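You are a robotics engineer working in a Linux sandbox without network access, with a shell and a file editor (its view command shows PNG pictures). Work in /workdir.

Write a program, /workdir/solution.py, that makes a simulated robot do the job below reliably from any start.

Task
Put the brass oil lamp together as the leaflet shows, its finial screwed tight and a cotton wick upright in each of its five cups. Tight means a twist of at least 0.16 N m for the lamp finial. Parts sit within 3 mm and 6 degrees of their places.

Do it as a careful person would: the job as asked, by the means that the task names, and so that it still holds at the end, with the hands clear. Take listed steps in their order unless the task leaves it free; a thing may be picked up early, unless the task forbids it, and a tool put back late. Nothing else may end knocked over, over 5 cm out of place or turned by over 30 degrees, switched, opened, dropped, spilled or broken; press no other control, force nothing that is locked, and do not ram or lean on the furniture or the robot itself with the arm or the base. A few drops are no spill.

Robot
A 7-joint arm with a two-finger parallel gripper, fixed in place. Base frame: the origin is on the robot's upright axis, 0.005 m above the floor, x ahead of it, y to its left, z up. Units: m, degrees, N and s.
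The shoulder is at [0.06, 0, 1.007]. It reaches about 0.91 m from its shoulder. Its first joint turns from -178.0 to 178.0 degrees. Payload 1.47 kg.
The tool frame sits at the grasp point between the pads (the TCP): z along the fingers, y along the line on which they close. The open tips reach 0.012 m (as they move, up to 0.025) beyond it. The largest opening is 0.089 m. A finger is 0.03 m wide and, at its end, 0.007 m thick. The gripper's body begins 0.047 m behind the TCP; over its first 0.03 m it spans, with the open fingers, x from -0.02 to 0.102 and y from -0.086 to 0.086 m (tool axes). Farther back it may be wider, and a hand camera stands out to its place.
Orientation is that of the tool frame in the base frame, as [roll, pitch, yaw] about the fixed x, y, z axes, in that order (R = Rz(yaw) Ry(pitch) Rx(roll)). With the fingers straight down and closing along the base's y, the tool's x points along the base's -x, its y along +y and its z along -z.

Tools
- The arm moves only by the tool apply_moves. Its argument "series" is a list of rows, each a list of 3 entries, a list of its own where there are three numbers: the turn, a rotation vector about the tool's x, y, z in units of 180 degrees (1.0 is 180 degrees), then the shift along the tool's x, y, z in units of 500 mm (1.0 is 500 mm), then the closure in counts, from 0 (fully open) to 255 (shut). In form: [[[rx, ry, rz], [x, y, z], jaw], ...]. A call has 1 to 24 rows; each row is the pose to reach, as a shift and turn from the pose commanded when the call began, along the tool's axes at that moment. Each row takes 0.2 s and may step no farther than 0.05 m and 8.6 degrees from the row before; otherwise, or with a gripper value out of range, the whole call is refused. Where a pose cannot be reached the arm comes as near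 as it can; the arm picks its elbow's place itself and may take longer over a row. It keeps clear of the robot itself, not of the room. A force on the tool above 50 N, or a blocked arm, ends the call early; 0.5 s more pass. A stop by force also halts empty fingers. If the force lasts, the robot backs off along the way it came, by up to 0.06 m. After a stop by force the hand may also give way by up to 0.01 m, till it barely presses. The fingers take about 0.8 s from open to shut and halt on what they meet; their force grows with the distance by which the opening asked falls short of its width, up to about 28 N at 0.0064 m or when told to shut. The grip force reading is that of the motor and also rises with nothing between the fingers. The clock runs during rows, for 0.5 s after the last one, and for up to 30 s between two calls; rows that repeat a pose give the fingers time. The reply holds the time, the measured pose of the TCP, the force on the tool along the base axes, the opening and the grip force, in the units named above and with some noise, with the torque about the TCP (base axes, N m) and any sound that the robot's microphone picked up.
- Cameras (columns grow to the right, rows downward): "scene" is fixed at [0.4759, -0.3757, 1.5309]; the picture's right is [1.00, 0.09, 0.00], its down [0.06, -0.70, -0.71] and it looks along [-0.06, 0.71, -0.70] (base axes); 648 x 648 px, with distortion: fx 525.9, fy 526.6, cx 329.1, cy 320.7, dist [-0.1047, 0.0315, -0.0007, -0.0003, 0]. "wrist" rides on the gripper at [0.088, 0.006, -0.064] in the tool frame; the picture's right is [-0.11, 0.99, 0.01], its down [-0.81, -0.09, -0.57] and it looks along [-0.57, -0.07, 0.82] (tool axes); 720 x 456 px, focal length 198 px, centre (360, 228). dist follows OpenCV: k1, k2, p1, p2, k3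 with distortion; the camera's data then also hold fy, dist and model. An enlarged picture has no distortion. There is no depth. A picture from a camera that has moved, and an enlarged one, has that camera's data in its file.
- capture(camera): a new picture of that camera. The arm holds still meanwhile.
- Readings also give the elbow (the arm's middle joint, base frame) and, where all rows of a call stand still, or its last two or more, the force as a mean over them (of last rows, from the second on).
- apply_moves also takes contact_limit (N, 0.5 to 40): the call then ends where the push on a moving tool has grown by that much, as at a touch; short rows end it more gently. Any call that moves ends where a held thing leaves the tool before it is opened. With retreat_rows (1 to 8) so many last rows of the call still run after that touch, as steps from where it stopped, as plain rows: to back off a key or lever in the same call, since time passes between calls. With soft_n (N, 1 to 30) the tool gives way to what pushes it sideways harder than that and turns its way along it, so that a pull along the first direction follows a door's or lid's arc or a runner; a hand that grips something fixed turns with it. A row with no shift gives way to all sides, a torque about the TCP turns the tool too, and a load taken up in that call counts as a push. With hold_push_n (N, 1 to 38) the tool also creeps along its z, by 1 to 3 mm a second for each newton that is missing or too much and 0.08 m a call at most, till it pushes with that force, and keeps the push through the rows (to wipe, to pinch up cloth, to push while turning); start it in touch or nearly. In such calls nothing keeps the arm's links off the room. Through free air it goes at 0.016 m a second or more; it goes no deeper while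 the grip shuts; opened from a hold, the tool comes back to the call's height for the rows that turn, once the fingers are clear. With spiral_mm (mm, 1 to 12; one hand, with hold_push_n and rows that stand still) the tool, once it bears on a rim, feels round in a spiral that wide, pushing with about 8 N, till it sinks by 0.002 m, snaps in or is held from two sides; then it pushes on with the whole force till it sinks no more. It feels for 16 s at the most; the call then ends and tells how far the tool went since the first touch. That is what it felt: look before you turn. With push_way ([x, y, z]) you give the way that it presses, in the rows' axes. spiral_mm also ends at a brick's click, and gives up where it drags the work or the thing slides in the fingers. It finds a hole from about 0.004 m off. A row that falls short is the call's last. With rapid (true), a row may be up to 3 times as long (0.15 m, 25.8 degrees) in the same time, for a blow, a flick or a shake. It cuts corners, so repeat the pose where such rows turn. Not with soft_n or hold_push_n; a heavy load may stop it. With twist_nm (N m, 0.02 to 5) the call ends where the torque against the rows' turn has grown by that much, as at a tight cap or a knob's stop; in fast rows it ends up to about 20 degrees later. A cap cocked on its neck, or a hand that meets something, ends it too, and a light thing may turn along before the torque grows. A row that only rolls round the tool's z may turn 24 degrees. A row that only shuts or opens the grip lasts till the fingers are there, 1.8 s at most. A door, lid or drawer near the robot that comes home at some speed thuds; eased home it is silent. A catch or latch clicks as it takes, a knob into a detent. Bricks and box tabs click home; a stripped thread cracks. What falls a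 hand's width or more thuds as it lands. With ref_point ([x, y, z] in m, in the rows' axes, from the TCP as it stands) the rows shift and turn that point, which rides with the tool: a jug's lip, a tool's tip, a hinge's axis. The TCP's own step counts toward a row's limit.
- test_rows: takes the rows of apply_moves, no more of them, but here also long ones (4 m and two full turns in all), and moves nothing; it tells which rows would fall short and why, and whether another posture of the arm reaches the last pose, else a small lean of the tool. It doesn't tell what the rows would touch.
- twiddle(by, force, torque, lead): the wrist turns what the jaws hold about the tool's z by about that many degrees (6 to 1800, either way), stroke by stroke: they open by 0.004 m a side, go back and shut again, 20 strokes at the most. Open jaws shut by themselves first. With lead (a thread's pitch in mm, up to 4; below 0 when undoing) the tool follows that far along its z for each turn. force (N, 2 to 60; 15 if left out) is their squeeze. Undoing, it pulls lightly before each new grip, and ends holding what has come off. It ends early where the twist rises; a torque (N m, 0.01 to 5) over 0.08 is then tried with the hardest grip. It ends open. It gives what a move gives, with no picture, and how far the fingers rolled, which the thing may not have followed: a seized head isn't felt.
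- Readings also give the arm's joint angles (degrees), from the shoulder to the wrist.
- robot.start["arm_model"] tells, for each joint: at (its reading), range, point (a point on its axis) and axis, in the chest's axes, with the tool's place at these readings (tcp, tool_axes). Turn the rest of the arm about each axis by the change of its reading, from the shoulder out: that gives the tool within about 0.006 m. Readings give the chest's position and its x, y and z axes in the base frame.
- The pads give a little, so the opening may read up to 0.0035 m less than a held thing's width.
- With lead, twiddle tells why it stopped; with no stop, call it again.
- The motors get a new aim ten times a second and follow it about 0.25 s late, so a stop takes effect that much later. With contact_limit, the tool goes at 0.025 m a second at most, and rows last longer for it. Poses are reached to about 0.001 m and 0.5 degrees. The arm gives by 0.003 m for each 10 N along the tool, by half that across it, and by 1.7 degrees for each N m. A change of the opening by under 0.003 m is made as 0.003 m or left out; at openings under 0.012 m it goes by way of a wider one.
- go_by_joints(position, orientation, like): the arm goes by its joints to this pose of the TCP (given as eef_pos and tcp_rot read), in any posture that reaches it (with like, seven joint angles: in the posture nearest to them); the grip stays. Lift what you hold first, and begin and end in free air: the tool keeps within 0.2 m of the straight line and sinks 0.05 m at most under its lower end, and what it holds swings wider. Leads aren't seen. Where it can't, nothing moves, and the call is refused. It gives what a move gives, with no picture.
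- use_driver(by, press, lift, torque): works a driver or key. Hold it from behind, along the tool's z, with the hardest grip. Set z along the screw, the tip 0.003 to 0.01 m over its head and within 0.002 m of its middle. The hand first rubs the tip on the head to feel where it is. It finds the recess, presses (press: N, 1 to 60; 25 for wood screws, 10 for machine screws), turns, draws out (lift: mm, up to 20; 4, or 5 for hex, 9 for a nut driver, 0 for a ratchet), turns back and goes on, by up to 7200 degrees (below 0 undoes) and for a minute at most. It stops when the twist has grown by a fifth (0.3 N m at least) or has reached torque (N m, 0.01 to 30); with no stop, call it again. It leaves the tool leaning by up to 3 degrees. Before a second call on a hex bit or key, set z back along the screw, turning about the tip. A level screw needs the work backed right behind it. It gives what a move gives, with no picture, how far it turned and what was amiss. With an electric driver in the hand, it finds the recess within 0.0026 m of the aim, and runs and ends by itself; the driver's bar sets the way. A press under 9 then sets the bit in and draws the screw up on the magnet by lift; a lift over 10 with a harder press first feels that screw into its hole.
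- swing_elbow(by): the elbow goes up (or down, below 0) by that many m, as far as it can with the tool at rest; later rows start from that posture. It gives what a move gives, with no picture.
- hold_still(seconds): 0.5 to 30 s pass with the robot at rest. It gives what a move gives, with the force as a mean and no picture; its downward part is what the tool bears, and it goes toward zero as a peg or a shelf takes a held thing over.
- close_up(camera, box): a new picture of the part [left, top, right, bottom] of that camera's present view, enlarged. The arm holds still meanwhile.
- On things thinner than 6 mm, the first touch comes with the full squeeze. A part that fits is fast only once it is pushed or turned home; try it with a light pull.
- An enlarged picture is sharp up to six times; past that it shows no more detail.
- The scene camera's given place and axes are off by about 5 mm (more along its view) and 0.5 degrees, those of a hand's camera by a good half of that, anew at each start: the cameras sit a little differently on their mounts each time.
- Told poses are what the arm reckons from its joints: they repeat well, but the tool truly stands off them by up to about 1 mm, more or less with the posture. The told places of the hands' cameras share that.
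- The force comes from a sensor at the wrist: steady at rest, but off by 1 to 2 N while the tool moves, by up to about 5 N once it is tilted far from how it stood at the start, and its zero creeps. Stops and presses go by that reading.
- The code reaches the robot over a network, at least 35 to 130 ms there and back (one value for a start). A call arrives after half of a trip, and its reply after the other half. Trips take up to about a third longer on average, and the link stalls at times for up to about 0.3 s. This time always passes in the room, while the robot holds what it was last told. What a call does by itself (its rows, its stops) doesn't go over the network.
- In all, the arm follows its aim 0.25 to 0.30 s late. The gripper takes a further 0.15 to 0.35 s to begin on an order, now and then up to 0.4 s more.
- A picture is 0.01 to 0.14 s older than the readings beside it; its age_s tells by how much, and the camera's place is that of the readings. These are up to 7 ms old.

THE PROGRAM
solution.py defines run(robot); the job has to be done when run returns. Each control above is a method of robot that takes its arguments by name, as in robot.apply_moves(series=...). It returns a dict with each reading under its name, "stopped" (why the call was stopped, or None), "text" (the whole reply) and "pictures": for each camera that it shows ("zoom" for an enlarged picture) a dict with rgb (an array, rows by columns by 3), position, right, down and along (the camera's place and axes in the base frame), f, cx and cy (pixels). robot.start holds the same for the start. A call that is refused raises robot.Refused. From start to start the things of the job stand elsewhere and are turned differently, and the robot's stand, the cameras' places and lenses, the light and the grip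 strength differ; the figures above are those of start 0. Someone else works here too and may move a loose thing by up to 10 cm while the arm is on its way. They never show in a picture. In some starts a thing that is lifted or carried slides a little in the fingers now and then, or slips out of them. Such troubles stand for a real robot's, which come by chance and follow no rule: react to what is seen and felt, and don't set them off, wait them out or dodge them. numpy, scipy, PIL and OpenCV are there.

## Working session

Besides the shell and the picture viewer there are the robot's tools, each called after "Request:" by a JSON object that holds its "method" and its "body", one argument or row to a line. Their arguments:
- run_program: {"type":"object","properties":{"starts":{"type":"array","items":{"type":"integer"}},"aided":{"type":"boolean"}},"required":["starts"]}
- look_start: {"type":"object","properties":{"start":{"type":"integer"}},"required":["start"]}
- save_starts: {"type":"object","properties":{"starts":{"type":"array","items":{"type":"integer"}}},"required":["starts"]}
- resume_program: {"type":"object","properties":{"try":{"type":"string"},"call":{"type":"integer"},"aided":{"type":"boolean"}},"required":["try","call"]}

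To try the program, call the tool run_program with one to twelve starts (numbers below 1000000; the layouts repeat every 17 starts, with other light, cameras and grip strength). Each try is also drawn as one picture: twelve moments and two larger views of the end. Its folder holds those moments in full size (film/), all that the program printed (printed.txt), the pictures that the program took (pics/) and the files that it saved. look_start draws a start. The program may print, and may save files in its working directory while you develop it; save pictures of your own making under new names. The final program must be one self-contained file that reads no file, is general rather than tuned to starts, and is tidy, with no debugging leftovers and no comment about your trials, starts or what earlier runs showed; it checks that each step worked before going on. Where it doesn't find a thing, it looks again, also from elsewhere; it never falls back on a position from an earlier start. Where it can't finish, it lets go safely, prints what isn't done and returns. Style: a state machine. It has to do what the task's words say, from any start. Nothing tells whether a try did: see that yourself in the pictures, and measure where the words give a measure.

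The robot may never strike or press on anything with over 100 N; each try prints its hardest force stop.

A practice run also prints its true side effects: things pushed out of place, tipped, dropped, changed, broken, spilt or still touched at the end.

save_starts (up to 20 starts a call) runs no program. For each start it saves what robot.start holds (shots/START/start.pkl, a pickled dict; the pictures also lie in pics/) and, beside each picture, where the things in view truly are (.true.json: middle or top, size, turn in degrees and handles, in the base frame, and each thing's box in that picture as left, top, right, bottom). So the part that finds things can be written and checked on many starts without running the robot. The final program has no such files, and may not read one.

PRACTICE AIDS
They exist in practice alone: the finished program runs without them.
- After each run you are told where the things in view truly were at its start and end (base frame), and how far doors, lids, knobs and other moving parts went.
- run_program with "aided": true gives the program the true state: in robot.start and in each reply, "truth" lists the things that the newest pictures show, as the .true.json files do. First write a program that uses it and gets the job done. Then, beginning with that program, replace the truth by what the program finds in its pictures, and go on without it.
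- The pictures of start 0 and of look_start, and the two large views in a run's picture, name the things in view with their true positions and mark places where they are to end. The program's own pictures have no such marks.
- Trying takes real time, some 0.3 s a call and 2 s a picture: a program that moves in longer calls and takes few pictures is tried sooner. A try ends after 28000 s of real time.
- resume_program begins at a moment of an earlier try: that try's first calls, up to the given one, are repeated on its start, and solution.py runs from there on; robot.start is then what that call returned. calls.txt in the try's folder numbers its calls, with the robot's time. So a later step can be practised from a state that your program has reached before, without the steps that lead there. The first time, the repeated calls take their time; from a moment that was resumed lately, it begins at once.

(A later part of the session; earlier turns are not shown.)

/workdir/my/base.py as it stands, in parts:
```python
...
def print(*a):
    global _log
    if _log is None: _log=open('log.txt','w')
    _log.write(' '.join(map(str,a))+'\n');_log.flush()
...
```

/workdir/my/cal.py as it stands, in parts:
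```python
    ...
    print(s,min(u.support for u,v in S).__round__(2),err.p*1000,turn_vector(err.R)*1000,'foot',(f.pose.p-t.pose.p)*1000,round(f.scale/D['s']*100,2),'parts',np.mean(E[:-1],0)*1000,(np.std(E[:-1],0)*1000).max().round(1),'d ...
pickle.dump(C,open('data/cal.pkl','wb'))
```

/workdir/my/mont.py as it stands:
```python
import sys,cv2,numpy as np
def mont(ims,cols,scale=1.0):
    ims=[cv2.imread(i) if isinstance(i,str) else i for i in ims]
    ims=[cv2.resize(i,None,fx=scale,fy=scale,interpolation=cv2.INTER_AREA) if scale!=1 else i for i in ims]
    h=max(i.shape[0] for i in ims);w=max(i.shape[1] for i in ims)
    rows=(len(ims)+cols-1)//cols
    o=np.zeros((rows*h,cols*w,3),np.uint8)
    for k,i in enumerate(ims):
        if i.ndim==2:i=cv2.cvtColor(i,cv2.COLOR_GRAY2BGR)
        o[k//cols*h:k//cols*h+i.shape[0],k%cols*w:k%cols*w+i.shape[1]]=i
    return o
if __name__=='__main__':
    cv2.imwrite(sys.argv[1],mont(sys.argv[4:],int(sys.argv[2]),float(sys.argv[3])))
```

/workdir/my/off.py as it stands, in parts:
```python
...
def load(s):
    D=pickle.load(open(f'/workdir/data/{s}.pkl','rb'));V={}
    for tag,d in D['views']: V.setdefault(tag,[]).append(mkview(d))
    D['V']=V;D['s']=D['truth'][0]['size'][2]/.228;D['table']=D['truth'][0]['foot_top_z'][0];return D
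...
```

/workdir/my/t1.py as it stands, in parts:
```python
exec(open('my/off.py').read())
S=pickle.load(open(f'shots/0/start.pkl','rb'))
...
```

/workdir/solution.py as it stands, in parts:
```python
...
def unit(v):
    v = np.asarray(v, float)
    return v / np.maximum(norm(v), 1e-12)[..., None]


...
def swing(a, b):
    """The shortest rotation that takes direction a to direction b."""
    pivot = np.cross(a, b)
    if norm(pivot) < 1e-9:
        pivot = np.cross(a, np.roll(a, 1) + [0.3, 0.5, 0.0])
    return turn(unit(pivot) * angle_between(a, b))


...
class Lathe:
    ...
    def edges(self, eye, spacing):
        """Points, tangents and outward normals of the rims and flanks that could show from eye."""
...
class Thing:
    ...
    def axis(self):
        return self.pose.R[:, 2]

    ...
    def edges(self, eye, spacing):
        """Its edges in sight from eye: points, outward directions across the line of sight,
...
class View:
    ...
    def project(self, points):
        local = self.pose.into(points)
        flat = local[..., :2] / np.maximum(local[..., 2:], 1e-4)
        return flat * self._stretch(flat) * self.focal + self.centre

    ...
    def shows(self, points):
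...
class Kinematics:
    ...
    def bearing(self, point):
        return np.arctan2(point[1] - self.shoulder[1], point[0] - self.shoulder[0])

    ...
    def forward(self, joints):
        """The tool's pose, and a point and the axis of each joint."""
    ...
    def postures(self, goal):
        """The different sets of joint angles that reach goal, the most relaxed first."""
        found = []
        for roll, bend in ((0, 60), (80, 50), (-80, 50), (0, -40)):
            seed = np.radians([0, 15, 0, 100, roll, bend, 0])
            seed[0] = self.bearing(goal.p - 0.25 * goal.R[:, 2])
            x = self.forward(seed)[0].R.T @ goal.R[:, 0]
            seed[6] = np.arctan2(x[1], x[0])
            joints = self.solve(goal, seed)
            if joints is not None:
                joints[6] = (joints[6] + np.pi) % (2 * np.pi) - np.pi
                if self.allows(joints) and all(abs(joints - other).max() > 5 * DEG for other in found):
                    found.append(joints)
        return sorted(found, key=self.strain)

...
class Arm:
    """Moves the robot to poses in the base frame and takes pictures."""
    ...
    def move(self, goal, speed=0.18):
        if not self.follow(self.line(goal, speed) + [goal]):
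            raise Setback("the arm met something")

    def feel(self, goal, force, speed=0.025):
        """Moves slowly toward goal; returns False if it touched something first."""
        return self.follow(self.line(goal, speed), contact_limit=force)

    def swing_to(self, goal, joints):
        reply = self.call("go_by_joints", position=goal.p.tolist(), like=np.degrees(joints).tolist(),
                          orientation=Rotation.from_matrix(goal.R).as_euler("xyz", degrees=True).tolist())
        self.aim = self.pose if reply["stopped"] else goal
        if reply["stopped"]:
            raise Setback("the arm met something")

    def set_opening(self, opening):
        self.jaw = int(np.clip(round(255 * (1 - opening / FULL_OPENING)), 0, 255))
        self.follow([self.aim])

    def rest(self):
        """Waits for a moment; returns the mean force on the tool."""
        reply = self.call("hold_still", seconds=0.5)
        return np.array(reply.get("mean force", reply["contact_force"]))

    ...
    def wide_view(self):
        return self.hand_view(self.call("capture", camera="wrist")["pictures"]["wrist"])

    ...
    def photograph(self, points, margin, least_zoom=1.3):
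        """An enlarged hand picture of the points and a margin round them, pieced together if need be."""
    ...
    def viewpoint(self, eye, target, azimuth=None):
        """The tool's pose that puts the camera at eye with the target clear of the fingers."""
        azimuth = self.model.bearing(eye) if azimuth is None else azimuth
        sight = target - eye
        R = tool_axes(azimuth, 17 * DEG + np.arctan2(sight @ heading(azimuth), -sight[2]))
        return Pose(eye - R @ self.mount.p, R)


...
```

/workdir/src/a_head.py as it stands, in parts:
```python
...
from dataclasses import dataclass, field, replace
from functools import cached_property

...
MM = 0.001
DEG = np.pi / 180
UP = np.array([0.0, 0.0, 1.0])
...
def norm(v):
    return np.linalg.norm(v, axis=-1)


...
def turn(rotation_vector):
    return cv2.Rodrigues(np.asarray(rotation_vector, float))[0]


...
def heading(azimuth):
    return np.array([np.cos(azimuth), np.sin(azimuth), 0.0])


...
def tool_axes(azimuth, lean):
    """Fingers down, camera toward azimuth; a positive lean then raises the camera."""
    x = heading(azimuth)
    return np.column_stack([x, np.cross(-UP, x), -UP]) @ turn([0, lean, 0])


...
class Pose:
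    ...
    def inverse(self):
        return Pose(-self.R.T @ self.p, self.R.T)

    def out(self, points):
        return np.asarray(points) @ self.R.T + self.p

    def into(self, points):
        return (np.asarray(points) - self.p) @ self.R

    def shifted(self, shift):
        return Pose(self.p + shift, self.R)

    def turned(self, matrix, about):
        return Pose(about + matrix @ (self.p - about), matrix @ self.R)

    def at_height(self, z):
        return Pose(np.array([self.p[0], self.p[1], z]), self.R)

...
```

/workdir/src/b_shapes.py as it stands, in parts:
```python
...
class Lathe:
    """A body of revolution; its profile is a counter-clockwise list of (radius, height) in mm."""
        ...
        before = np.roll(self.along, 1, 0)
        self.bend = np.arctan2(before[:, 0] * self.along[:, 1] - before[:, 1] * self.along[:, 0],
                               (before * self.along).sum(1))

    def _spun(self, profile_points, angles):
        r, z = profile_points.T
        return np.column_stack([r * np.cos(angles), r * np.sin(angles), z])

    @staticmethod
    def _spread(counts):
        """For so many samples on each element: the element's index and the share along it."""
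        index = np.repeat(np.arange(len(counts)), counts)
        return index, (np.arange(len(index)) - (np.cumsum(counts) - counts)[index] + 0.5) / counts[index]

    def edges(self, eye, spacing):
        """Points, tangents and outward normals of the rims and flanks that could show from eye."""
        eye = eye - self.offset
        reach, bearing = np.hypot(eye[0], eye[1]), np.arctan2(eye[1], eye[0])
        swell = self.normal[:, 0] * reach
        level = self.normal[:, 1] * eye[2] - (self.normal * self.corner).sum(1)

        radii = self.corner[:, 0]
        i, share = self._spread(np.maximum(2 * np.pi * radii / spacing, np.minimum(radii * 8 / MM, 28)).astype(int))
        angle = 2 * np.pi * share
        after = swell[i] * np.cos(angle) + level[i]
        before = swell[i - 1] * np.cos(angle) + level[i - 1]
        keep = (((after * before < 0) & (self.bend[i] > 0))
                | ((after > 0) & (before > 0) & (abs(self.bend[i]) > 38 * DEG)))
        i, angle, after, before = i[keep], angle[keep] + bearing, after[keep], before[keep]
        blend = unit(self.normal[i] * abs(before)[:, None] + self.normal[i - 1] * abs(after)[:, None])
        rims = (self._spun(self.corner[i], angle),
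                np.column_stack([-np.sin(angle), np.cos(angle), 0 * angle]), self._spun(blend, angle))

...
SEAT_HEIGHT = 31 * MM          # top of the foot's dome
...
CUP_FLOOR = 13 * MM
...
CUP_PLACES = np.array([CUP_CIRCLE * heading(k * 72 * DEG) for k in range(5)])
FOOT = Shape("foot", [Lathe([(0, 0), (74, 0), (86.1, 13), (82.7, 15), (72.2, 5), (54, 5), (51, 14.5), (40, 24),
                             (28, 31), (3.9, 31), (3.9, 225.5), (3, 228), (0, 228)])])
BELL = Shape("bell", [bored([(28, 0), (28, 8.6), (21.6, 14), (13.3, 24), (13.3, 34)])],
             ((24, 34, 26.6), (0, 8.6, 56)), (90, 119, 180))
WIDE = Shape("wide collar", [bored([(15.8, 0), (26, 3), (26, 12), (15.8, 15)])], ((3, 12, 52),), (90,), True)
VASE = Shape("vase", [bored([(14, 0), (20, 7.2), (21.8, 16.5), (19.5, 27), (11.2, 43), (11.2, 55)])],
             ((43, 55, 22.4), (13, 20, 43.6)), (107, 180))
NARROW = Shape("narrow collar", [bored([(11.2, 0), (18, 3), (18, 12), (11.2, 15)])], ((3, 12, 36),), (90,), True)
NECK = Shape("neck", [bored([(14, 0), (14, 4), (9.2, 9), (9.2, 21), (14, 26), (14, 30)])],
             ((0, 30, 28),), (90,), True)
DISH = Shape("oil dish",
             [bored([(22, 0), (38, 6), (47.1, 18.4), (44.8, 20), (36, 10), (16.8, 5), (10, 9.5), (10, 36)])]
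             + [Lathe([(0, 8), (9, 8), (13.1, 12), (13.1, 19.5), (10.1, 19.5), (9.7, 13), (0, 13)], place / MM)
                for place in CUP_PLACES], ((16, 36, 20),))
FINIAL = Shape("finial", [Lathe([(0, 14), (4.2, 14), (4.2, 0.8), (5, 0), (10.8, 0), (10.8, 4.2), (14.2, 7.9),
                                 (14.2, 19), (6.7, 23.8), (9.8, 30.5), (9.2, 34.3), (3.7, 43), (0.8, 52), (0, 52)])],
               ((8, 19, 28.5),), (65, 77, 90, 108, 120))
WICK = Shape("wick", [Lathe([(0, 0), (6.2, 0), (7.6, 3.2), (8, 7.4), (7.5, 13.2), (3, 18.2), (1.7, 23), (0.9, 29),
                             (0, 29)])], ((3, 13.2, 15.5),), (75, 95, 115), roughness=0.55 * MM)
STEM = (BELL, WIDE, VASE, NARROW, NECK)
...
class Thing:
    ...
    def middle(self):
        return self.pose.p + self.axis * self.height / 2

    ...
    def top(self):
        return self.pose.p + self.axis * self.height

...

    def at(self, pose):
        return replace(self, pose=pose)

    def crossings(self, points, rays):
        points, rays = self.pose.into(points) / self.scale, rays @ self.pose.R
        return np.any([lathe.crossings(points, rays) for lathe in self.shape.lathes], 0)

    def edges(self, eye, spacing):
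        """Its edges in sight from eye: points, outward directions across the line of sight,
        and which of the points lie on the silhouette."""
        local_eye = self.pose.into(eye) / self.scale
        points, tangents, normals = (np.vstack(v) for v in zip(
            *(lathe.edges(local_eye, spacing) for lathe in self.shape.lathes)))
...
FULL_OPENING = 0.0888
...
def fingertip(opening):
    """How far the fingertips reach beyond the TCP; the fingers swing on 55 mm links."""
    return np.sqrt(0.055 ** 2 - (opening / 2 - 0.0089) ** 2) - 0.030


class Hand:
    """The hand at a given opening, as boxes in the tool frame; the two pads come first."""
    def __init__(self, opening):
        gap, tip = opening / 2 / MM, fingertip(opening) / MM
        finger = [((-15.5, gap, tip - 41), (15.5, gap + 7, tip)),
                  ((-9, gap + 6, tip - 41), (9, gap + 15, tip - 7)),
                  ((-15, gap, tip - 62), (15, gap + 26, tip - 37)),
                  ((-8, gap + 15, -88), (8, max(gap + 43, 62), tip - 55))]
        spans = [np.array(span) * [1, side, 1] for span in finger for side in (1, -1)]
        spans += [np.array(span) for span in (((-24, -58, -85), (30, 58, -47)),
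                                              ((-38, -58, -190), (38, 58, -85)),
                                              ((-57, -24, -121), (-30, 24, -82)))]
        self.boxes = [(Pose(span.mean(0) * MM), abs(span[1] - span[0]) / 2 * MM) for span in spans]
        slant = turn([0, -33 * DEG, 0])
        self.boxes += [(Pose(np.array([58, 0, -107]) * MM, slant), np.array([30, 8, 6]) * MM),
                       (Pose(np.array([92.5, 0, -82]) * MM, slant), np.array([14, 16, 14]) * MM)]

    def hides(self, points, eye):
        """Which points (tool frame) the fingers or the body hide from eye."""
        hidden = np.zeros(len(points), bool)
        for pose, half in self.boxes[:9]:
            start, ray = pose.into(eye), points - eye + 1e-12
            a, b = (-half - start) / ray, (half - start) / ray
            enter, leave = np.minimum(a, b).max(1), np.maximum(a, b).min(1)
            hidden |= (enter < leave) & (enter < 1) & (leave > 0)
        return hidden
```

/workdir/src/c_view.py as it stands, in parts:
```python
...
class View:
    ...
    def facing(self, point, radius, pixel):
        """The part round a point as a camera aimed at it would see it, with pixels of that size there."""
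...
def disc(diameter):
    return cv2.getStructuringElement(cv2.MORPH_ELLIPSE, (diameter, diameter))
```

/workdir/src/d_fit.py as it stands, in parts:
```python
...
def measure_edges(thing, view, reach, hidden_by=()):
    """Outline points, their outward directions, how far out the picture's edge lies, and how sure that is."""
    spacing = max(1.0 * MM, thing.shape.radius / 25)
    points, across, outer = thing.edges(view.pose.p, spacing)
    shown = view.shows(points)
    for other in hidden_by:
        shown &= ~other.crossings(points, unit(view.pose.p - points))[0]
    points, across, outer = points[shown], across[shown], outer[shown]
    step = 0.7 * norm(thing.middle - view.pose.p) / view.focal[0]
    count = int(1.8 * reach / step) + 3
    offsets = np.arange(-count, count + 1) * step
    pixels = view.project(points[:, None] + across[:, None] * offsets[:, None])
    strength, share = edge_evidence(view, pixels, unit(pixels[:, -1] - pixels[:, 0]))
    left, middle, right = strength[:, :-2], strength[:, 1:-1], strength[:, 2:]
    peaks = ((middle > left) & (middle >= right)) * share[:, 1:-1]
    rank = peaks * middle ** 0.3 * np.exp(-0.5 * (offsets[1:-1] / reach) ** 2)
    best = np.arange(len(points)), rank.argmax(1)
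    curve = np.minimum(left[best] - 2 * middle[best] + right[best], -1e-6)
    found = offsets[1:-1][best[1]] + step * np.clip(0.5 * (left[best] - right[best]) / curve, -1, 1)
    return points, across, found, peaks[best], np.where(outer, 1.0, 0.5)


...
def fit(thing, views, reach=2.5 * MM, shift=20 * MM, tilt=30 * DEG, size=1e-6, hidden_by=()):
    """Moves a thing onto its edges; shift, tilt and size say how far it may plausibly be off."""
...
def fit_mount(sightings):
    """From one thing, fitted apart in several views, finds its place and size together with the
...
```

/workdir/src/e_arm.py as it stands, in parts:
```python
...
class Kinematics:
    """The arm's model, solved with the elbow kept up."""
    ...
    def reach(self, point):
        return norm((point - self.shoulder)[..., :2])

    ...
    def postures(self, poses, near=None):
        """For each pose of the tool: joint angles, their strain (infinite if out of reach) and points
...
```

```bash
cd /workdir && python3 - <<'E'
s=open('src/b_shapes.py').read()
s=s.replace("((-38, -58, -190), (38, 58, -85))","((-38, -58, -250), (38, 58, -85))")
s=s.replace('''    def hides(self, points, eye):''','''    @staticmethod
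    def _skin(boxes, spacing):
        clouds = []
        for pose, half in boxes:
            grid = np.stack(np.meshgrid(*(np.linspace(-1, 1, int(2 * h / spacing) + 2) for h in half)), -1)
            clouds.append(pose.out(grid[abs(grid).max(-1) == 1] * half))
        return np.vstack(clouds)

    @cached_property
    def fingers(self):
        return np.vstack([self._skin(self.boxes[:4], 8 * MM), self._skin(self.boxes[4:6], 12 * MM)])

    @cached_property
    def body(self):
        return np.vstack([self._skin(self.boxes[9:10], 24 * MM), self._skin(self.boxes[6:9] + self.boxes[10:], 15 * MM)])

    def hides(self, points, eye):''')
s=s.replace('''    def at(self, pose):
        return replace(self, pose=pose)
''','''    def at(self, pose):
        return replace(self, pose=pose)

    def flipped(self):
        return self.at(self.pose.turned(turn(self.pose.R[:, 0] * np.pi), self.middle))

    def resting(self, place, tilt=0.0, azimuth=0.0):
        """The same thing with its middle over place and its lowest point at the height of place."""
        posed = self.at(Pose(place, turn(UP * azimuth) @ turn([0, tilt, 0])))
        shift = place - [*posed.middle[:2], posed.cloud[:, 2].min()]
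        return self.at(posed.pose.shifted(shift))
''')
open('src/b_shapes.py','w').write(s)
E
cat > src/f_plan.py <<'E'
# ---------------------------------------------------------------- choosing grips

class Terrain:
    """Heights of the given point clouds round a place. The hand comes and goes vertically,
    so where it clears these heights, its whole way is clear."""
    CELL = 1.5 * MM
    MARGINS = np.array([3, 6, 9, 15, 24, 39, 60]) * MM

    def __init__(self, clouds, centre, floor, radius=0.42):
        self.origin, self.side = centre[:2] - radius, int(2 * radius / self.CELL)
        heights = np.full((self.side, self.side), floor, np.float32)
        for cloud in clouds:
            cloud = cloud[abs(cloud - centre)[:, :2].max(1) < radius - self.MARGINS[-1] - 3 * self.CELL]
            np.maximum.at(heights.ravel(), self._cells(cloud), cloud[:, 2].astype(np.float32))
        self.levels = []
        for growth in np.diff(self.MARGINS, prepend=0):
            heights = cv2.dilate(heights, disc(2 * round(growth / self.CELL) + 1))
            self.levels.append(heights.ravel())

    def _cells(self, points):
        cells = np.clip((points[..., :2] - self.origin) / self.CELL, 0, self.side - 1).astype(np.int32)
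        return cells[..., 0] * self.side + cells[..., 1]

    def room(self, points, gap):
        """For each set of points, the widest sideways margin within which they stay gap above everything."""
        cells, z = self._cells(points), (points[..., 2] - gap).astype(np.float32)
        room = np.zeros(points.shape[:-2])
        for margin, heights in zip(self.MARGINS, self.levels):
            clear = (heights[cells] <= z).all(-1)
            if not clear.any():
                break
            room = np.where(clear, margin, room)
        return room


@dataclass(frozen=True, eq=False)
class Grip:
    held: Thing                # the thing in the tool frame
    width: float
    cost: float

    @property
    def wide(self):
        return min(FULL_OPENING, self.width + 17 * MM)

    @property
    def loose(self):
        return min(FULL_OPENING, self.width + 10 * MM)

    def tool(self, thing, roll):
        return thing.pose @ Pose(np.zeros(3), turn(UP * roll)) @ self.held.pose.inverse()


@dataclass(frozen=True, eq=False)
class Site:
    """Where the hand takes or leaves a thing, and the arm's posture high above that."""
    thing: Thing
    tool: Pose
    joints: np.ndarray
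    cost: float


@lru_cache(None)
def hand_at(millimetres):
    return Hand(millimetres * MM)


@lru_cache(None)
def grips_for(shape, scale):
    """The sound ways to hold a shape with its axis between the pads, at any lean of the hand."""
    grips = []
    for (low, high, diameter), lean in itertools.product(shape.bands, range(-150, 181, 10)):
        width, R = diameter * MM * scale, tool_axes(0, lean * DEG).T
        band = np.outer(np.arange(low, high + 0.1, 0.5) * MM * scale, R[:, 2])
        on_band = [abs(shape.cloud[norm(shape.cloud[:, :2]) > (diameter / 2 - 0.9) * MM, 2] - h * MM).min() < 2.1 * MM
                   for h in np.arange(low, high + 0.1, 0.5)]
        cloud = shape.lathes[0].cloud(3 * MM) * scale @ R.T
        wider = cloud[abs(cloud[:, 1]) > width / 2 + 0.9 * MM]
        pad, half = Hand(width).boxes[0]
        for x, depth in itertools.product((-9, -6, 0, 6, 9), (-1, 2, 4, 6, 9, 13, 18)):
            p = np.array([x * MM, 0, fingertip(width) - depth * MM]) - band.mean(0)
            inset = (half - abs(band[on_band] + p - pad.p))[:, ::2].min(1)
            touched = band[on_band][inset > 0.7 * MM]
            if inset.max() < 3.5 * MM or (abs(wider + p - pad.p) < half + 0.5 * MM)[:, ::2].all(1).any():
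                continue
            span = norm(touched[-1] - touched[0])
            if span > 3 * MM:
                cost = 4 * MM / min(inset.max(), 10 * MM) + 6 * MM / min(span, 12 * MM) + 0.3 * (lean / 90) ** 2
                grips.append(Grip(Thing(shape, Pose(p, R), scale), width, cost + abs(x) * 0.01))
    return sorted(grips, key=lambda grip: grip.cost)


class Planner:
    """Finds a grip with which the hand can take a thing and leave it at a goal without touching anything else."""
    ROLLS = np.arange(0, 360, 12) * DEG

    def __init__(self, model, table):
        self.model, self.table = model, table

    def aloft(self, tool, held=None):
        """The same pose at the height where the hand and what it holds pass over everything."""
        points = np.vstack([hand_at(30).fingers, hand_at(30).body] + ([held.cloud] if held else []))
        return tool.at_height(self.table.ceiling + 25 * MM - (points @ tool.R[2]).min())

    def site(self, grip, thing, terrain, opening, rolls=ROLLS):
        """The best way for the hand, opened that far, to be at thing with this grip; None if there is none."""
        tools = np.array([grip.tool(thing, roll) for roll in rolls])
        costs = np.zeros(len(tools))
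        shut, hand = hand_at(round(grip.width / MM)), hand_at(round(opening / MM))
        for points, gap, least in ((shut.fingers[:120], 1.2 * MM, 3 * MM), (shut.fingers, 2.5 * MM, 0),
                                   (hand.fingers, 1.2 * MM, 3 * MM), (hand.body, 6 * MM, 6 * MM)):
            room = terrain.room(np.array([tool.out(points) for tool in tools]), gap)
            tools, costs = tools[room >= least], (costs + (least + 2 * MM) / (room + 4 * MM))[room >= least]
            if not len(tools):
                return None
        rises = [self.aloft(tool, grip.held).p - tool.p for tool in tools]
        joints, strain, links = self.model.postures(tools)
        for share in (0, 0.25, 0.5, 0.75, 1):
            lower = joints
            joints, more, links = self.model.postures([t.shifted(share * r) for t, r in zip(tools, rises)], lower)
            usable = (abs(joints - lower).max(1) < 35 * DEG) & (terrain.room(links, 55 * MM) >= 60 * MM)
            strain = np.where(usable, np.maximum(strain, more), np.inf)
        best = (costs + strain).argmin()
        return Site(thing, tools[best], joints[best], costs[best] + strain[best]) if strain[best] < np.inf else None

    def plan(self, thing, goals, accept=lambda grip: True):
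        """The cheapest (grip, site to take it, site to leave it), or None."""
        here = self.table.terrain(thing.middle, without=thing)
        ends = [(goal, self.table.terrain(goal.middle, without=thing)) for goal in goals]
        starts = [thing, thing.flipped()] if thing.shape.reversible else [thing]
        best, lowest = None, np.inf
        for grip in filter(accept, grips_for(thing.shape, round(thing.scale, 3))):
            if grip.cost + 1 > lowest:
                break
            take = cheapest(self.site(grip, start, here, grip.wide) for start in starts)
            if take and grip.cost + take.cost < lowest:
                leave = cheapest(self.site(grip, goal, there, grip.loose) for goal, there in ends)
                if leave and grip.cost + take.cost + leave.cost < lowest:
                    best, lowest = (grip, take, leave), grip.cost + take.cost + leave.cost
        return best


def cheapest(sites):
    return min(filter(None, sites), key=lambda site: site.cost, default=None)


E
sed -i 's/from functools import cached_property/from functools import cached_property, lru_cache/' src/a_head.py
cat > src/g_table.py <<'E'
# ---------------------------------------------------------------- what is known of the table

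@dataclass(frozen=True, eq=False)
class Slab:
    """A flat rectangle: the top of a board, or the leaflet."""
    pose: Pose
    half: np.ndarray

    @cached_property
    def cloud(self):
        x, y = np.meshgrid(*(np.linspace(-h, h, int(h / (2 * MM)) + 2) for h in self.half))
        return self.pose.out(np.dstack([x, y, 0 * x]).reshape(-1, 3))

    @property
    def corners(self):
        return self.pose.out(np.array([[-1, -1, 0], [1, -1, 0], [1, 1, 0], [-1, 1, 0]]) * [*self.half, 0])

    def inset(self, points):
        return (self.half - abs(self.pose.into(points)[..., :2])).min(-1)


class Table:
    def __init__(self, foot, shoulder):
        self.foot, self.z, self.scale = foot, foot.pose.p[2], foot.scale
        self.boards, self.leaflet = [], None
        self.loose = []            # things that lie about
        self.mounted = []          # things on the lamp, in the foot's frame
        self.column = Lathe([(0, -100), (65, -100), (65, 60), (0, 60)], shoulder / MM).cloud(4 * MM)

    @property
    def lamp(self):
        return [self.foot] + [thing.at(self.foot.pose @ thing.pose) for thing in self.mounted]

    def clouds(self, without=None):
        clouds = [item.cloud for item in self.boards + self.lamp + self.loose if item is not without]
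        if self.leaflet:
            clouds += [self.leaflet.cloud + 12 * MM * heading(k * 90 * DEG) for k in range(4)]
        return clouds

    @property
    def ceiling(self):
        return max([thing.top[2] for thing in self.lamp] + [self.leaflet.corners[:, 2].max() if self.leaflet else 0])

    def terrain(self, centre, without=None):
        return Terrain(self.clouds(without) + [self.column], centre, self.z)

    def level(self, point):
        """The height of the surface under a point."""
        return max([self.z] + [board.pose.p[2] for board in self.boards if board.inset(point) > 0])


E
cat > my/aid.py <<'E'
def shape_of(n):
    for k,s in (('foot',FOOT),('bell',BELL),('wide',WIDE),('vase',VASE),('narrow',NARROW),('neck',NECK),('dish',DISH),('finial',FINIAL),('cotton',WICK)):
        if k in n: return s
def true_thing(t,s,az=None):
    sh=shape_of(t['name']);R=turn(UP*t['yaw']*DEG)@turn([0,-t['tilt']*DEG,0])
    if az is not None: R=turn(UP*az)@turn([0,t['tilt']*DEG,0])
    if sh is DISH:
        R=R@turn(UP*90*DEG);return Thing(sh,Pose(np.array(t['centre'])-R[:,2]*sh.height*s/2-R[:,0]*.0054*s,R),s)
    if sh is FOOT: R=np.eye(3)
    return Thing(sh,Pose(np.array(t['centre'])-R[:,2]*sh.height*s/2,R),s)
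def furnish(T,more):
    for k,t in more.items():
        R=turn(UP*t['yaw']*DEG)
        if 'board' in k: T.boards.append(Slab(Pose(np.r_[t['centre'][:2],t['foot_top_z'][1]],R),np.array(t['size'][:2])/2))
        if 'leaflet' in k: T.leaflet=Slab(Pose(np.array(t['centre'])-R[:,1]*.02,R@turn([60*DEG,0,0])),np.array([.2,.145]))
E
cat > my/t2.py <<'E'
exec(open('my/off.py').read());exec(open('my/aid.py').read())
CAL=pickle.load(open('data/cal.pkl','rb'))
G={}
for s in range(18):
    D=load(s);err=Pose(*CAL[s][:2]);L=[]
    for i,t in enumerate(D['truth']):
        sh=shape_of(t['name'])
        if sh in (None,FOOT): continue
        u=true_thing(t,D['s'])
        if t['tilt']>3:
            V=[replace(v,pose=v.pose@err).facing(u.middle,u.extent+.02,.4*MM) for v in D['V'][i]]
            u=max((fit(fit(true_thing(t,D['s'],a*DEG),V,5*MM),V) for a in range(0,360,30)),key=lambda u:u.support)
            print(s,sh.name,t['tilt'],round(u.tilt/DEG),round(u.support,2),(u.middle-t['centre'])*1000)
        L.append((sh.name,u.pose.p,u.pose.R))
    G[s]=L
pickle.dump(G,open('data/gt.pkl','wb'))
E
time python3 my/t2.py
```

```text
0 finial 76 76 0.53 [-0.45 -0.39  0.82]
1 finial 90 90 0.6 [0.04 0.63 0.51]
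2 wick 98 100 0.53 [ 0.85 -0.39 -0.2 ]
2 finial 90 92 0.46 [ 0.41 -0.78 -0.31]
3 vase 107 107 0.65 [-0.28 -1.92 -2.44]
3 finial 90 90 0.63 [ 0.   -0.95 -0.98]
4 wick 90 90 0.73 [ 0.38 -0.1  -1.84]
4 finial 90 90 0.68 [ 0.62 -0.3  -1.49]
5 narrow collar 47 48 0.67 [ 0.51 -0.7   0.43]
5 finial 108 108 0.63 [0.18 0.01 0.92]
6 finial 107 108 0.65 [0.15 0.29 1.05]
7 bell 15 15 0.63 [1.01 1.16 1.57]
7 wick 98 96 0.62 [0.41 0.56 1.86]
7 finial 90 90 0.56 [ 0.26 -0.04  1.86]
8 finial 90 90 0.59 [ 0.23 -0.65 -0.04]
9 finial 90 89 0.38 [ 0.52 -0.1   5.15]
10 finial 90 90 0.6 [ 0.1  -0.39 -0.59]
11 wide collar 25 24 0.6 [ 0.57 -0.9   0.  ]
11 finial 90 90 0.5 [-0.12 -0.97  0.45]
12 finial 90 91 0.49 [0.08 0.23 2.16]
13 bell 16 18 0.55 [-1.07 -1.23  0.82]
13 finial 90 90 0.58 [-1.01 -0.67  1.73]
14 wide collar 15 15 0.66 [ 0.43  0.57 -0.68]
14 finial 108 108 0.6 [ 0.23 -0.18  0.36]
15 wide collar 15 14 0.53 [ 1.8  -0.07 -0.03]
15 finial 78 79 0.47 [-0.34 -1.68 -0.3 ]
16 finial 68 69 0.58 [ 0.12 -0.27  0.48]
17 finial 76 76 0.63 [ 1.17 -0.16 -0.51]
real	0m19.434s
user	0m19.187s
sys	0m0.352s
```

```bash
cd /workdir && cat > my/t3.py <<'E'
exec(open('my/off.py').read());exec(open('my/aid.py').read())
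G=pickle.load(open('data/gt.pkl','rb'));SH={s.name:s for s in STEM+(DISH,FINIAL,WICK)}
def lean_of(g): a=g.held.axis;return round(np.degrees(np.arctan2(a[0],-a[2])))
def show(s,u,r,t):
    if r is None: print(s,u.shape.name,round(u.tilt/DEG),'NONE',round(K.reach(u.middle),2),round(time.time()-t,1));return
    g,a,b=r
    print(s,u.shape.name[:6],round(u.tilt/DEG),'r',round(K.reach(u.middle),2),'lean',lean_of(g),np.array([g.cost,a.cost,b.cost]),np.degrees(a.joints[3:]).round(),np.degrees(b.joints[3:]).round(),round(time.time()-t,1),flush=True)
for s in map(int,sys.argv[1:]):
    D=load(s);S=pickle.load(open(f'shots/{s}/start.pkl','rb'));K=Kinematics(S);sc=D['s']
    T=Table(true_thing(D['truth'][0],sc),K.shoulder);furnish(T,D['more'])
    T.loose=[Thing(SH[n],Pose(p,R),sc) for n,p,R in G[s]];P=Planner(K,T);h=SEAT_HEIGHT*sc
    for sh in STEM+(DISH,):
        u=[x for x in T.loose if x.shape is sh][0];goal=u.at(T.foot.pose.shifted(UP*h))
        t=time.time();show(s,u,P.plan(u,[goal]),t)
        T.loose.remove(u);T.mounted.append(u.at(Pose(UP*h)));h+=u.height
    u=[x for x in T.loose if x.shape is FINIAL][0];b=min(T.boards,key=lambda b:norm(b.pose.p-u.middle))
    t=time.time();show(s,u,P.plan(u,[u.resting(b.pose.p)]),t);T.loose.remove(u);dish=T.lamp[-1];T.mounted.append(u.at(Pose(UP*h)))
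    for u in [x for x in T.loose if x.tilt>.3]+T.loose[:1]:
        t=time.time();show(s,u,P.plan(u,[u.at(dish.pose.shifted((c+UP*CUP_FLOOR)*sc+UP*.002)) for c in CUP_PLACES]),t)
E
time python3 my/t3.py 0 1
```

```text
0 bell 0 r 0.77 lean -50 [1.74 0.69 1.09] [ 58.  50.  62. 102.] [ 66. -33. 122. -46.] 1.9
0 wide c 0 r 0.53 lean -40 [1.78 0.8  1.13] [ 79. -34.  99. -60.] [ 79. -26. 110. -42.] 1.8
0 vase 0 r 0.62 lean -40 [1.3  0.36 0.97] [72. 40. 84. 78.] [ 77.  26. 111.  42.] 5.1
0 narrow 0 r 0.61 lean -40 [1.78 1.02 1.27] [70. 39. 89. 74.] [ 68.  21. 117.  32.] 1.9
0 neck 0 r 0.68 lean -40 [1.02 0.41 1.42] [65. 41. 76. 90.] [ 60. -17. 123. -28.] 4.2
0 oil di 0 r 0.68 lean 20 [0.98 0.35 1.22] [ 59. -16.  76.  54.] [123.  15.  57. -42.] 1.4
0 finial 76 r 0.45 lean 40 [1.46 2.05 0.89] [ 68. -11. 120. -40.] [101. -43.  62.  90.] 1.3
0 wick 0 r 0.44 lean 0 [1.63 0.39 1.3 ] [104.   0.  81.   2.] [90.  0. 83. 48.] 1.5
1 bell 0 r 0.67 lean -40 [1.63 0.6  1.35] [ 70. -40.  76. -94.] [ 88. -31. 104. -52.] 1.7
1 wide c 0 r 0.4 lean -50 [1.96 0.96 0.89] [130. -50.  80. -66.] [ 64. -29. 125. -40.] 1.9
1 vase 0 r 0.58 lean -50 [1.08 0.35 1.38] [ 62.  46. 104.  68.] [ 63.  31. 126.  42.] 5.2
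1 narrow 0 r 0.55 lean -40 [1.84 0.83 1.27] [ 71.  35. 100.  60.] [ 62.  13. 124.  20.] 2.0
1 neck 0 r 0.43 lean 0 [1.37 0.39 1.09] [112.   1.  77.  -0.] [107.   0.  77. -22.] 4.6
1 oil di 0 r 0.6 lean 0 [0.9  0.32 1.21] [64.  0. 89.  6.] [106.   0.  79.   2.] 1.4
1 finial 90 NONE 0.59 1.5
1 wick 0 r 0.53 lean 0 [1.68 0.4  1.75] [87.  0. 82. 30.] [105.   0.  79. -84.] 1.3
real	0m39.433s
user	0m39.461s
sys	0m0.172s
```

```bash
cd /workdir && python3 - <<'E'
s=open('src/d_fit.py').read()
s=s.replace('''    spacing = max(1.0 * MM, thing.shape.radius / 25)
''','''    pixel = norm(thing.middle - view.pose.p) / view.focal[0]
    spacing = max(1.0 * MM, min(thing.shape.radius / 25, 5 * pixel))
''').replace('''    step = 0.7 * norm(thing.middle - view.pose.p) / view.focal[0]
''','''    step = 0.7 * pixel
''')
open('src/d_fit.py','w').write(s)
E
cat > my/exp1.py <<'E'
import pickle,time
LOG=open('log.txt','w');NP=[0]
np.set_printoptions(precision=2,suppress=True,linewidth=170)
def log(*a): print(*a,file=LOG,flush=True)
def draw(v,things,tag):
    im=np.ascontiguousarray(v.rgb[...,::-1])
    for t in things:
        P,A,o=t.edges(v.pose.p,1.5*MM);ok=v.shows(P)
        for u in v.project(P[ok]): cv2.circle(im,tuple(np.round(u*8).astype(int)),5,(255,0,0),-1,cv2.LINE_AA,3)
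    NP[0]+=1;cv2.putText(im,tag,(3,14),0,.5,(0,0,255),1);cv2.imwrite(f'd{NP[0]:03d}.jpg',im)
def lean_of(a): return round(np.degrees(np.arctan2(a[0],-a[2])),1)
class W:
    def __init__(s,robot):
        s.arm=arm=Arm(robot);s.K=arm.model;s.held=None
        tr=robot.start['truth'];sc=tr[0]['size'][2]/.228;s.sc=sc
        s.T=Table(true_thing(tr[0],sc),s.K.shoulder);s.P=Planner(s.K,s.T);s.more={}
        s.tr=tr
    def note(s):
        for t in s.arm.reading.get('truth',[]):
            if 'board' in t['name'] or 'leaf' in t['name']: s.more[t['name']]=t
    def rise(s):
        a=s.P.aloft(s.arm.aim,s.held)
        if a.p[2]>s.arm.aim.p[2]+.002: s.arm.move(a)
    def travel(s,tool,joints=None):
        s.rise();arm=s.arm
        if joints is None: joints=s.K.postures([tool])[0][0]
        q=arm.joints;n=int(abs(joints-q)[[0,1,3,4,5]].max()/(55*DEG))+1
        for k in range(1,n):
            via=q+(joints-q)*k/n;p=s.K.forward(via)[0];a=s.P.aloft(p,s.held)
            try: arm.swing_to(a if a.p[2]>p.p[2] else p,via)
            except Setback as e: log('via',e)
        arm.swing_to(tool,joints);log('  t',arm.reading['time'],np.degrees(joints).round(),arm.reading['joint angles'])
    def calibrate(s):
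        arm=s.arm;f=s.T.foot;F=f.pose.p;b=s.K.bearing(F);rad=heading(b);tan=heading(b+np.pi/2);S=[]
        ring=np.array([F+.09*heading(a) for a in np.arange(8)*np.pi/4])
        for eye,az in ((F+UP*.46-rad*.06,b),(F+UP*.38+tan*.2,b+np.pi/2),(F+UP*.42+tan*.16,b-np.pi/2),(F+UP*.38-tan*.2,b-np.pi/2)):
            s.travel(arm.viewpoint(eye,F+UP*.1,az));arm.rest()
            V=[arm.photograph(ring,.02),arm.photograph(f.top-UP*.015,.03)];arm.rest();s.note()
            u=fit(fit(f,V,6*MM,tilt=.001),V,1.5*MM,tilt=.01);S+=[(u,v) for v in V];log('cal',u.support)
        s.T.foot,arm.mount_error=fit_mount(S);log('foot',(s.T.foot.pose.p-F)*1000,s.T.foot.scale/s.sc)
        arm.wide_view();arm.rest();s.note()
        furnish(s.T,s.more);log(list(s.more))
        for t in s.tr:
            if shape_of(t['name']) in (None,FOOT): continue
            u=true_thing(t,s.sc)
            if t['tilt']>3:
                V=[];bb=s.K.bearing(u.middle)
                for side in(1,-1):
                    eye=s.K.shoulder*[1,1,0]+np.clip(s.K.reach(u.middle),.42,.6)*heading(bb)+side*.12*heading(bb+np.pi/2)+UP*(F[2]+.42)
                    s.travel(arm.viewpoint(eye,u.middle));arm.rest();V.append(arm.photograph(u.middle,.05).facing(u.middle,u.extent+.02,.4*MM))
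                u=max((fit(fit(true_thing(t,s.sc,a*DEG),V,5*MM),V) for a in range(0,360,30)),key=lambda u:u.support);log(t['name'],u.support,u.tilt/DEG)
            s.T.loose.append(u)
    def truth(s,shape,near):
        c=[t for t in s.arm.reading.get('truth',[]) if shape_of(t['name']) is shape]
        if not c: return None
        t=min(c,key=lambda t:norm(np.array(t['centre'])-near));return (true_thing(t,s.sc).middle-near)*1000,t['tilt']
    def pick(s,u,grip,site):
        arm=s.arm;thing=site.thing
        log('PICK',u.shape.name,'lean',lean_of(grip.held.axis),grip.held.pose.p*1000,grip.cost,site.cost)
        s.travel(s.P.aloft(site.tool),site.joints);arm.jaw=round(255*(1-grip.wide/FULL_OPENING));V=[]
        side=site.tool.R[:,1]
        for off in (UP*.14,UP*.04):
            arm.move(site.tool.shifted(off));arm.rest();V.append(arm.photograph(thing.middle,thing.extent+.012))
        seen=fit(thing,V,size=.01,tilt=(1 if thing.tilt<.05 or thing.tilt>3.1 else 10)*DEG);draw(V[0],[seen],'pre');draw(V[1],[seen],'pre')
        log(' seen',seen.support,(seen.middle-thing.middle)*1000,seen.scale/thing.scale,seen.tilt/DEG,s.truth(u.shape,seen.middle))
        tool=site.tool.shifted(seen.middle-thing.middle)
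        f0=arm.rest()
        ok=arm.feel(tool.shifted(UP*.004),5) and arm.feel(tool,5,.008);log(' down',ok,arm.reading['contact_force'],(arm.pose.p-tool.p)*1000)
        arm.set_opening(0);log(' shut',arm.opening,grip.width,arm.reading['grip_force'],arm.reading['contact_force'])
        s.held=seen.at(arm.pose.inverse()@seen.pose);s.T.loose.remove(u)
        arm.move(arm.aim.shifted(UP*.05),.08);log(' weight',arm.rest()-f0,arm.opening)
        s.look_held(arm.photograph(arm.pose.out(s.held.middle),s.held.extent+.012))
    def look_held(s,v,more=()):
        h=s.held;w=fit(h.at(v.tool@h.pose),[v],tilt=10*DEG,shift=5*MM);draw(v,[w,*more],'held');s.held=w.at(v.tool.inverse()@w.pose)
        log(' held',round(w.support,2),(s.held.middle-h.middle)*1000,'y',round(s.held.middle[1]*1000,1),'lean',lean_of(s.held.axis),round(s.held.axis[1]/DEG,1),s.truth(h.shape,w.middle))
    def find_tip(s,site):
        arm=s.arm;foot=s.T.foot;V=[]
        top=site.tool.shifted(UP*(foot.top[2]+.025-site.thing.pose.p[2]));top=top.at_height(max(top.p[2],s.P.aloft(top,s.held).p[2]))
        side=top.R[:,1];back=np.cross(UP,side)*(.06 if s.held.shape is DISH else 0)
        back=back*np.sign(-back@top.R[:,0]+1e-9)
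        s.travel(top.shifted(side*.04+back),site.joints)
        for k in (1,-1):
            if k<0: arm.move(top.shifted(-side*.04+back))
            arm.rest();V.append(arm.photograph([foot.top-UP*.02,*arm.pose.out(s.held.cloud[::40])],.015))
        f=fit(foot,V,tilt=.001,hidden_by=[]);log(' tip',f.support,(f.top-foot.top)*1000)
        for v in V: s.look_held(v,[f])
        return f,top
    def upright(s,tool,bottom):
        w=tool@s.held.pose;ax=w.R[:,2];ax=unit(ax-tool.R[:,1]*(ax@tool.R[:,1]))
        return tool.turned(swing(ax,UP),w.p).shifted(bottom-w.p)
    def thread(s,grip,site):
        arm=s.arm;f,top=s.find_tip(site);at=s.upright(top,f.top);drop=f.top[2]-(site.thing.pose.p[2]+f.pose.p[2]-s.T.foot.pose.p[2])
        arm.move(at.shifted(UP*.025));arm.move(at.shifted(UP*.005));f0=arm.rest()
        for d,sp in ((.008,.008),(drop-.005,.025),(drop+.0015,.008)):
            ok=arm.feel(at.shifted(-UP*d),5,sp);log(' feel',ok,round(d*1000,1),round((at.p[2]-arm.pose.p[2])*1000,1),arm.rest()-f0,arm.reading['moment'],s.truth(FOOT,s.T.foot.middle))
            if not ok: break
        draw(arm.wide_view(),[],'down')
        arm.set_opening(grip.loose);h=s.held;s.held=None;s.T.mounted.append(site.thing.at(s.T.foot.pose.inverse()@site.thing.pose))
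        s.rise();log(' done',arm.reading['time'],s.truth(h.shape,site.thing.middle),s.truth(FOOT,s.T.foot.middle))
def run(robot):
    w=W(robot);w.calibrate();T=w.T;h=SEAT_HEIGHT*w.sc
    for sh in STEM+(DISH,):
        u=[x for x in T.loose if x.shape is sh][0];goal=u.at(T.foot.pose.shifted(UP*h))
        g,a,b=w.P.plan(u,[goal]);w.pick(u,g,a);w.thread(g,b);h+=u.height
    pk=lambda t:(t.shape.name,t.pose.p,t.pose.R,t.scale)
    pickle.dump(dict(err=(w.arm.mount_error.p,w.arm.mount_error.R),foot=pk(T.foot),loose=[pk(t) for t in T.loose],mounted=[pk(t) for t in T.mounted],more=w.more),open('state.pkl','wb'))
E
cat src/*.py my/aid.py my/exp1.py > solution.py
```

```text
(no output)
```

Request:
{"method": "run_program", "body": {
  "starts": [1],
  "aided": true
}}

```text
start 1: the program crashed; ended at 51 s after 42 calls; force stops 0; side effects: the hand isn't clear of samai bell; picture: runs/008_start1/film.png
truly, at the start (base frame, m): lamp foot middle [0.346, 0.354, 0.853], turned 43.0 degrees; lamp bell middle [0.157, 0.659, 0.766], turned 75.0 degrees; wide lamp collar middle [0.107, 0.401, 0.756], turned -131.0 degrees; lamp vase middle [0.23, 0.555, 0.777], turned 11.0 degrees; narrow lamp collar middle [0.154, 0.543, 0.756], turned -178.0 degrees; lamp neck middle [0.171, 0.418, 0.764], turned -47.0 degrees; lamp oil dish middle [0.605, 0.265, 0.767], turned -10.0 degrees; cotton wick middle [0.494, 0.297, 0.763], turned 100.0 degrees; cotton wick middle [0.496, 0.09, 0.763], turned 82.0 degrees; cotton wick middle [0.563, 0.128, 0.763], turned 35.0 degrees; cotton wick middle [0.444, 0.153, 0.763], turned -91.0 degrees; cotton wick middle [0.547, 0.168, 0.763], turned -95.0 degrees; lamp finial middle [0.009, 0.585, 0.763], turned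 126.0 degrees; lamp stem board middle [0.158, 0.575, 0.742], turned -46.0 degrees
truly, at the end (base frame, m): lamp foot middle [0.346, 0.354, 0.853], turned 43.0 degrees; lamp bell middle [0.163, 0.66, 0.766], turned 82.0 degrees; wide lamp collar middle [0.107, 0.401, 0.756], turned -131.0 degrees; lamp vase middle [0.23, 0.555, 0.777], turned 11.0 degrees; narrow lamp collar middle [0.154, 0.543, 0.756], turned -178.0 degrees; lamp neck middle [0.171, 0.418, 0.764], turned -47.0 degrees; lamp oil dish middle [0.605, 0.265, 0.767], turned -10.0 degrees; cotton wick middle [0.494, 0.297, 0.763], turned 100.0 degrees; cotton wick middle [0.496, 0.09, 0.763], turned 82.0 degrees; cotton wick middle [0.563, 0.128, 0.763], turned 35.0 degrees; cotton wick middle [0.444, 0.153, 0.763], turned -91.0 degrees; cotton wick middle [0.547, 0.168, 0.763], turned -95.0 degrees; lamp finial middle [0.007, 0.583, 0.763], turned -145.0 degrees; lamp stem board middle [0.158, 0.575, 0.742], turned -46.0 degrees; oil lamp leaflet middle [0.5, 0.645, 0.866], turned -45.0 degrees
Traceback (most recent call last):
  File "solution.py", line 1073, in run
    g,a,b=w.P.plan(u,[goal]);w.pick(u,g,a);w.thread(g,b);h+=u.height
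                             ~~~~~~^^^^^^^
  File "solution.py", line 1040, in pick
    arm.move(arm.aim.shifted(UP*.05),.08);log(' weight',arm.rest()-f0,arm.opening)
    ~~~~~~~~^^^^^^^^^^^^^^^^^^^^^^^^^^^^^
  File "solution.py", line 692, in move
    raise Setback("the arm met something")
<run_path>.Setback: the arm met something
```

```bash
cd /workdir; cat runs/008_start1/log.txt; tail -8 runs/008_start1/calls.txt | cut -c1-400; ls runs/008_start1 runs/008_start1/film; cat my/mont.py; python3 my/mont.py my/a.png 2 1 runs/008_start1/d*.jpg runs/008_start1/film/*1[01]*
```

```text
  t 3.1 [ 53. -48.   0. 145.   0.  57.  -0.] [50.4, -48.2, 1.0, 144.5, 0.9, 57.2, -0.2]
cal 0.7968029734348382
  t 7.6 [ 72.   1.   0.  98. -17.  88. -70.] [65.9, 0.8, 5.7, 98.1, -17.6, 88.0, -67.9]
cal 0.7162841314369248
  t 14.6 [ 90.  22.   0.  82. -34. 104. 126.] [89.0, 21.9, 0.5, 81.8, -34.0, 104.0, 128.2]
cal 0.7198707810049247
  t 19.9 [31.  2.  0. 96. 18. 88. 66.] [40.5, 2.5, -10.0, 96.1, 18.0, 88.4, 67.7]
cal 0.7377049786058428
foot [ 0.38  0.2  -0.  ] 0.9968801328181776
['lamp stem board', 'oil lamp leaflet', 'lamp wick board']
  t 27.4 [107.  -1.   0. 106.   0.  62.  -0.] [101.0, -1.6, 6.0, 106.5, -0.2, 61.5, 0.6]
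  t 30.5 [ 84.  -1.   0. 106.   0.  62.  -0.] [86.5, -1.6, -2.2, 106.6, -0.6, 61.5, 1.2]
lamp finial 0.593502469293572 89.71106650109756
PICK bell lean -40.0 [19.22  0.   45.69] 1.6269677372789282 0.595993886600722
  t 37.6 [ 96.  30.   0.  70. -40.  76. -94.] [93.6, 30.0, 2.3, 72.6, -42.3, 74.7, -88.8]
 seen 0.7863397422768232 [ 0.14  0.25 -0.3 ] 0.9964967282385416 0.1394220541127881 (array([-0.14, -0.25,  0.3 ]), 0)
 down True [0.1, -0.2, 0.2] [ 0.31 -0.36 -0.54]
 shut 0.0285 0.0274246 27.6 [-1.4, -0.7, 2.9]
35 42.0 s apply_moves
36 43.0 s hold_still
37 43.1 s close_up
38 44.2 s hold_still
39 46.4 s apply_moves
40 47.5 s apply_moves
41 49.4 s apply_moves
42 50.6 s apply_moves
runs/008_start1:
calls.txt
d001.jpg
d002.jpg
film
film.png
log.txt
pics
printed.txt
solution.py

runs/008_start1/film:
00_0s.png
01_5s.png
02_15s.png
03_15s.png
04_20s.png
05_26s.png
06_32s.png
07_38s.png
08_43s.png
09_43s.png
10_49s.png
11_51s.png
import sys,cv2,numpy as np
def mont(ims,cols,scale=1.0):
    ims=[cv2.imread(i) if isinstance(i,str) else i for i in ims]
    ims=[cv2.resize(i,None,fx=scale,fy=scale,interpolation=cv2.INTER_AREA) if scale!=1 else i for i in ims]
    h=max(i.shape[0] for i in ims);w=max(i.shape[1] for i in ims)
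    rows=(len(ims)+cols-1)//cols
    o=np.zeros((rows*h,cols*w,3),np.uint8)
    for k,i in enumerate(ims):
        if i.ndim==2:i=cv2.cvtColor(i,cv2.COLOR_GRAY2BGR)
        o[k//cols*h:k//cols*h+i.shape[0],k%cols*w:k%cols*w+i.shape[1]]=i
    return o
if __name__=='__main__':
    cv2.imwrite(sys.argv[1],mont(sys.argv[4:],int(sys.argv[2]),float(sys.argv[3])))
```

View /workdir/runs/008_start1/film.png

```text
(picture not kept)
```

```bash
cd /workdir && python3 - <<'E'
s=open('src/f_plan.py').read()
a=s.index('@lru_cache(None)\ndef grips_for');b=s.index('class Planner')
s=s[:a]+'''@lru_cache(None)
def grips_for(shape, scale):
    """The sound ways to hold a shape with its axis between the pads, at any lean of the hand."""
    grips = []
    heights, radii = shape.silhouette * scale
    for (low, high, diameter), lean in itertools.product(shape.bands, range(-150, 181, 10)):
        low, high, width = np.array([low, high, diameter]) * MM * scale
        R = tool_axes(0, lean * DEG).T
        band = np.outer(heights[(heights >= low) & (heights <= high) & (radii > width / 2 - 0.5 * MM)], R[:, 2])
        bulge = radii > width / 2 + 0.4 * MM
        chords = np.sqrt(radii[bulge] ** 2 - width ** 2 / 4) * np.linspace(-1, 1, 25)[:, None]
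        wider = (chords[..., None] * R[:, 0] + np.outer(heights[bulge], R[:, 2])).reshape(-1, 3)
        pad, half = Hand(width).boxes[0]
        for x, depth in itertools.product((-13, -11, -9, -6, 0, 6, 9, 11, 13), (0, 2, 3.5, 5, 7, 9, 13, 18)):
            p = np.array([x * MM, 0, fingertip(width) - depth * MM]) - R[:, 2] * (low + high) / 2
            inset = (half - abs(band + p - pad.p))[:, ::2].min(1)
            if inset.max() < 3.5 * MM or (abs(wider + p - pad.p) < half + 0.8 * MM)[:, ::2].all(1).any():
                continue
            span = norm(np.ptp(band[inset > 0.7 * MM], axis=0))
            if span > 3 * MM:
                cost = 4 * MM / min(inset.max(), 10 * MM) + 6 * MM / min(span, 12 * MM) + 0.3 * (lean / 90) ** 2
                grips.append(Grip(Thing(shape, Pose(p, R), scale), width, cost + abs(x) * 0.01))
    return sorted(grips, key=lambda grip: grip.cost)


'''+s[b:]
open('src/f_plan.py','w').write(s)
s=open('src/b_shapes.py').read()
s=s.replace('''    @cached_property
    def radius(self):''','''    @cached_property
    def silhouette(self):
        """Heights, closely spaced, and the greatest radius of the main body at each."""
        heights = np.arange(0.25 * MM, self.height, 0.5 * MM)
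        (r0, z0), (r1, z1) = self.lathes[0].corner.T, np.roll(self.lathes[0].corner, 1, 0).T
        share = (heights[:, None] - z0) / (z1 - z0 + 1e-12)
        return np.array([heights, np.where((share >= 0) & (share <= 1), r0 + share * (r1 - r0), 0).max(1)])

    @cached_property
    def radius(self):''')
open('src/b_shapes.py','w').write(s)
s=open('my/exp1.py').read()
s=s.replace("arm.swing_to(tool,joints);log('  t',","arm.swing_to(tool,joints);log([(t['centre'],t['yaw']) for t in arm.reading['truth'] if 'finial' in t['name']],'  t',")
open('my/exp1.py','w').write(s)
E
python3 my/t3.py 1; cat src/*.py my/aid.py my/exp1.py > solution.py
```

```text
1 bell 0 r 0.67 lean -50 [1.69 0.58 1.35] [56. 50. 89. 80.] [ 73. -33. 119. -46.] 3.5
1 wide c 0 r 0.4 lean -50 [1.8  0.6  0.85] [131. -50.  80. -70.] [ 93.  39. 104.  50.] 3.6
1 vase 0 r 0.58 lean -50 [1.36 0.35 1.38] [ 61.  46. 104.  68.] [ 62.  31. 127.  42.] 5.2
1 narrow 0 r 0.55 lean -40 [1.84 0.33 1.42] [ 71.  35. 100.  60.] [ 60. -12. 126. -18.] 4.2
1 neck 0 r 0.43 lean -50 [1.05 0.61 1.56] [ 77.  28. 120.  36.] [ 65. -29. 125. -40.] 7.5
1 oil di 0 r 0.6 lean 0 [0.9  0.31 1.21] [64.  0. 89.  6.] [106.   0.  79.   2.] 3.0
1 finial 90 NONE 0.59 3.0
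1 wick 0 r 0.53 lean 0 [2.56 0.4  0.61] [87.  0. 82. 54.] [95.  0. 81. 32.] 3.0
```

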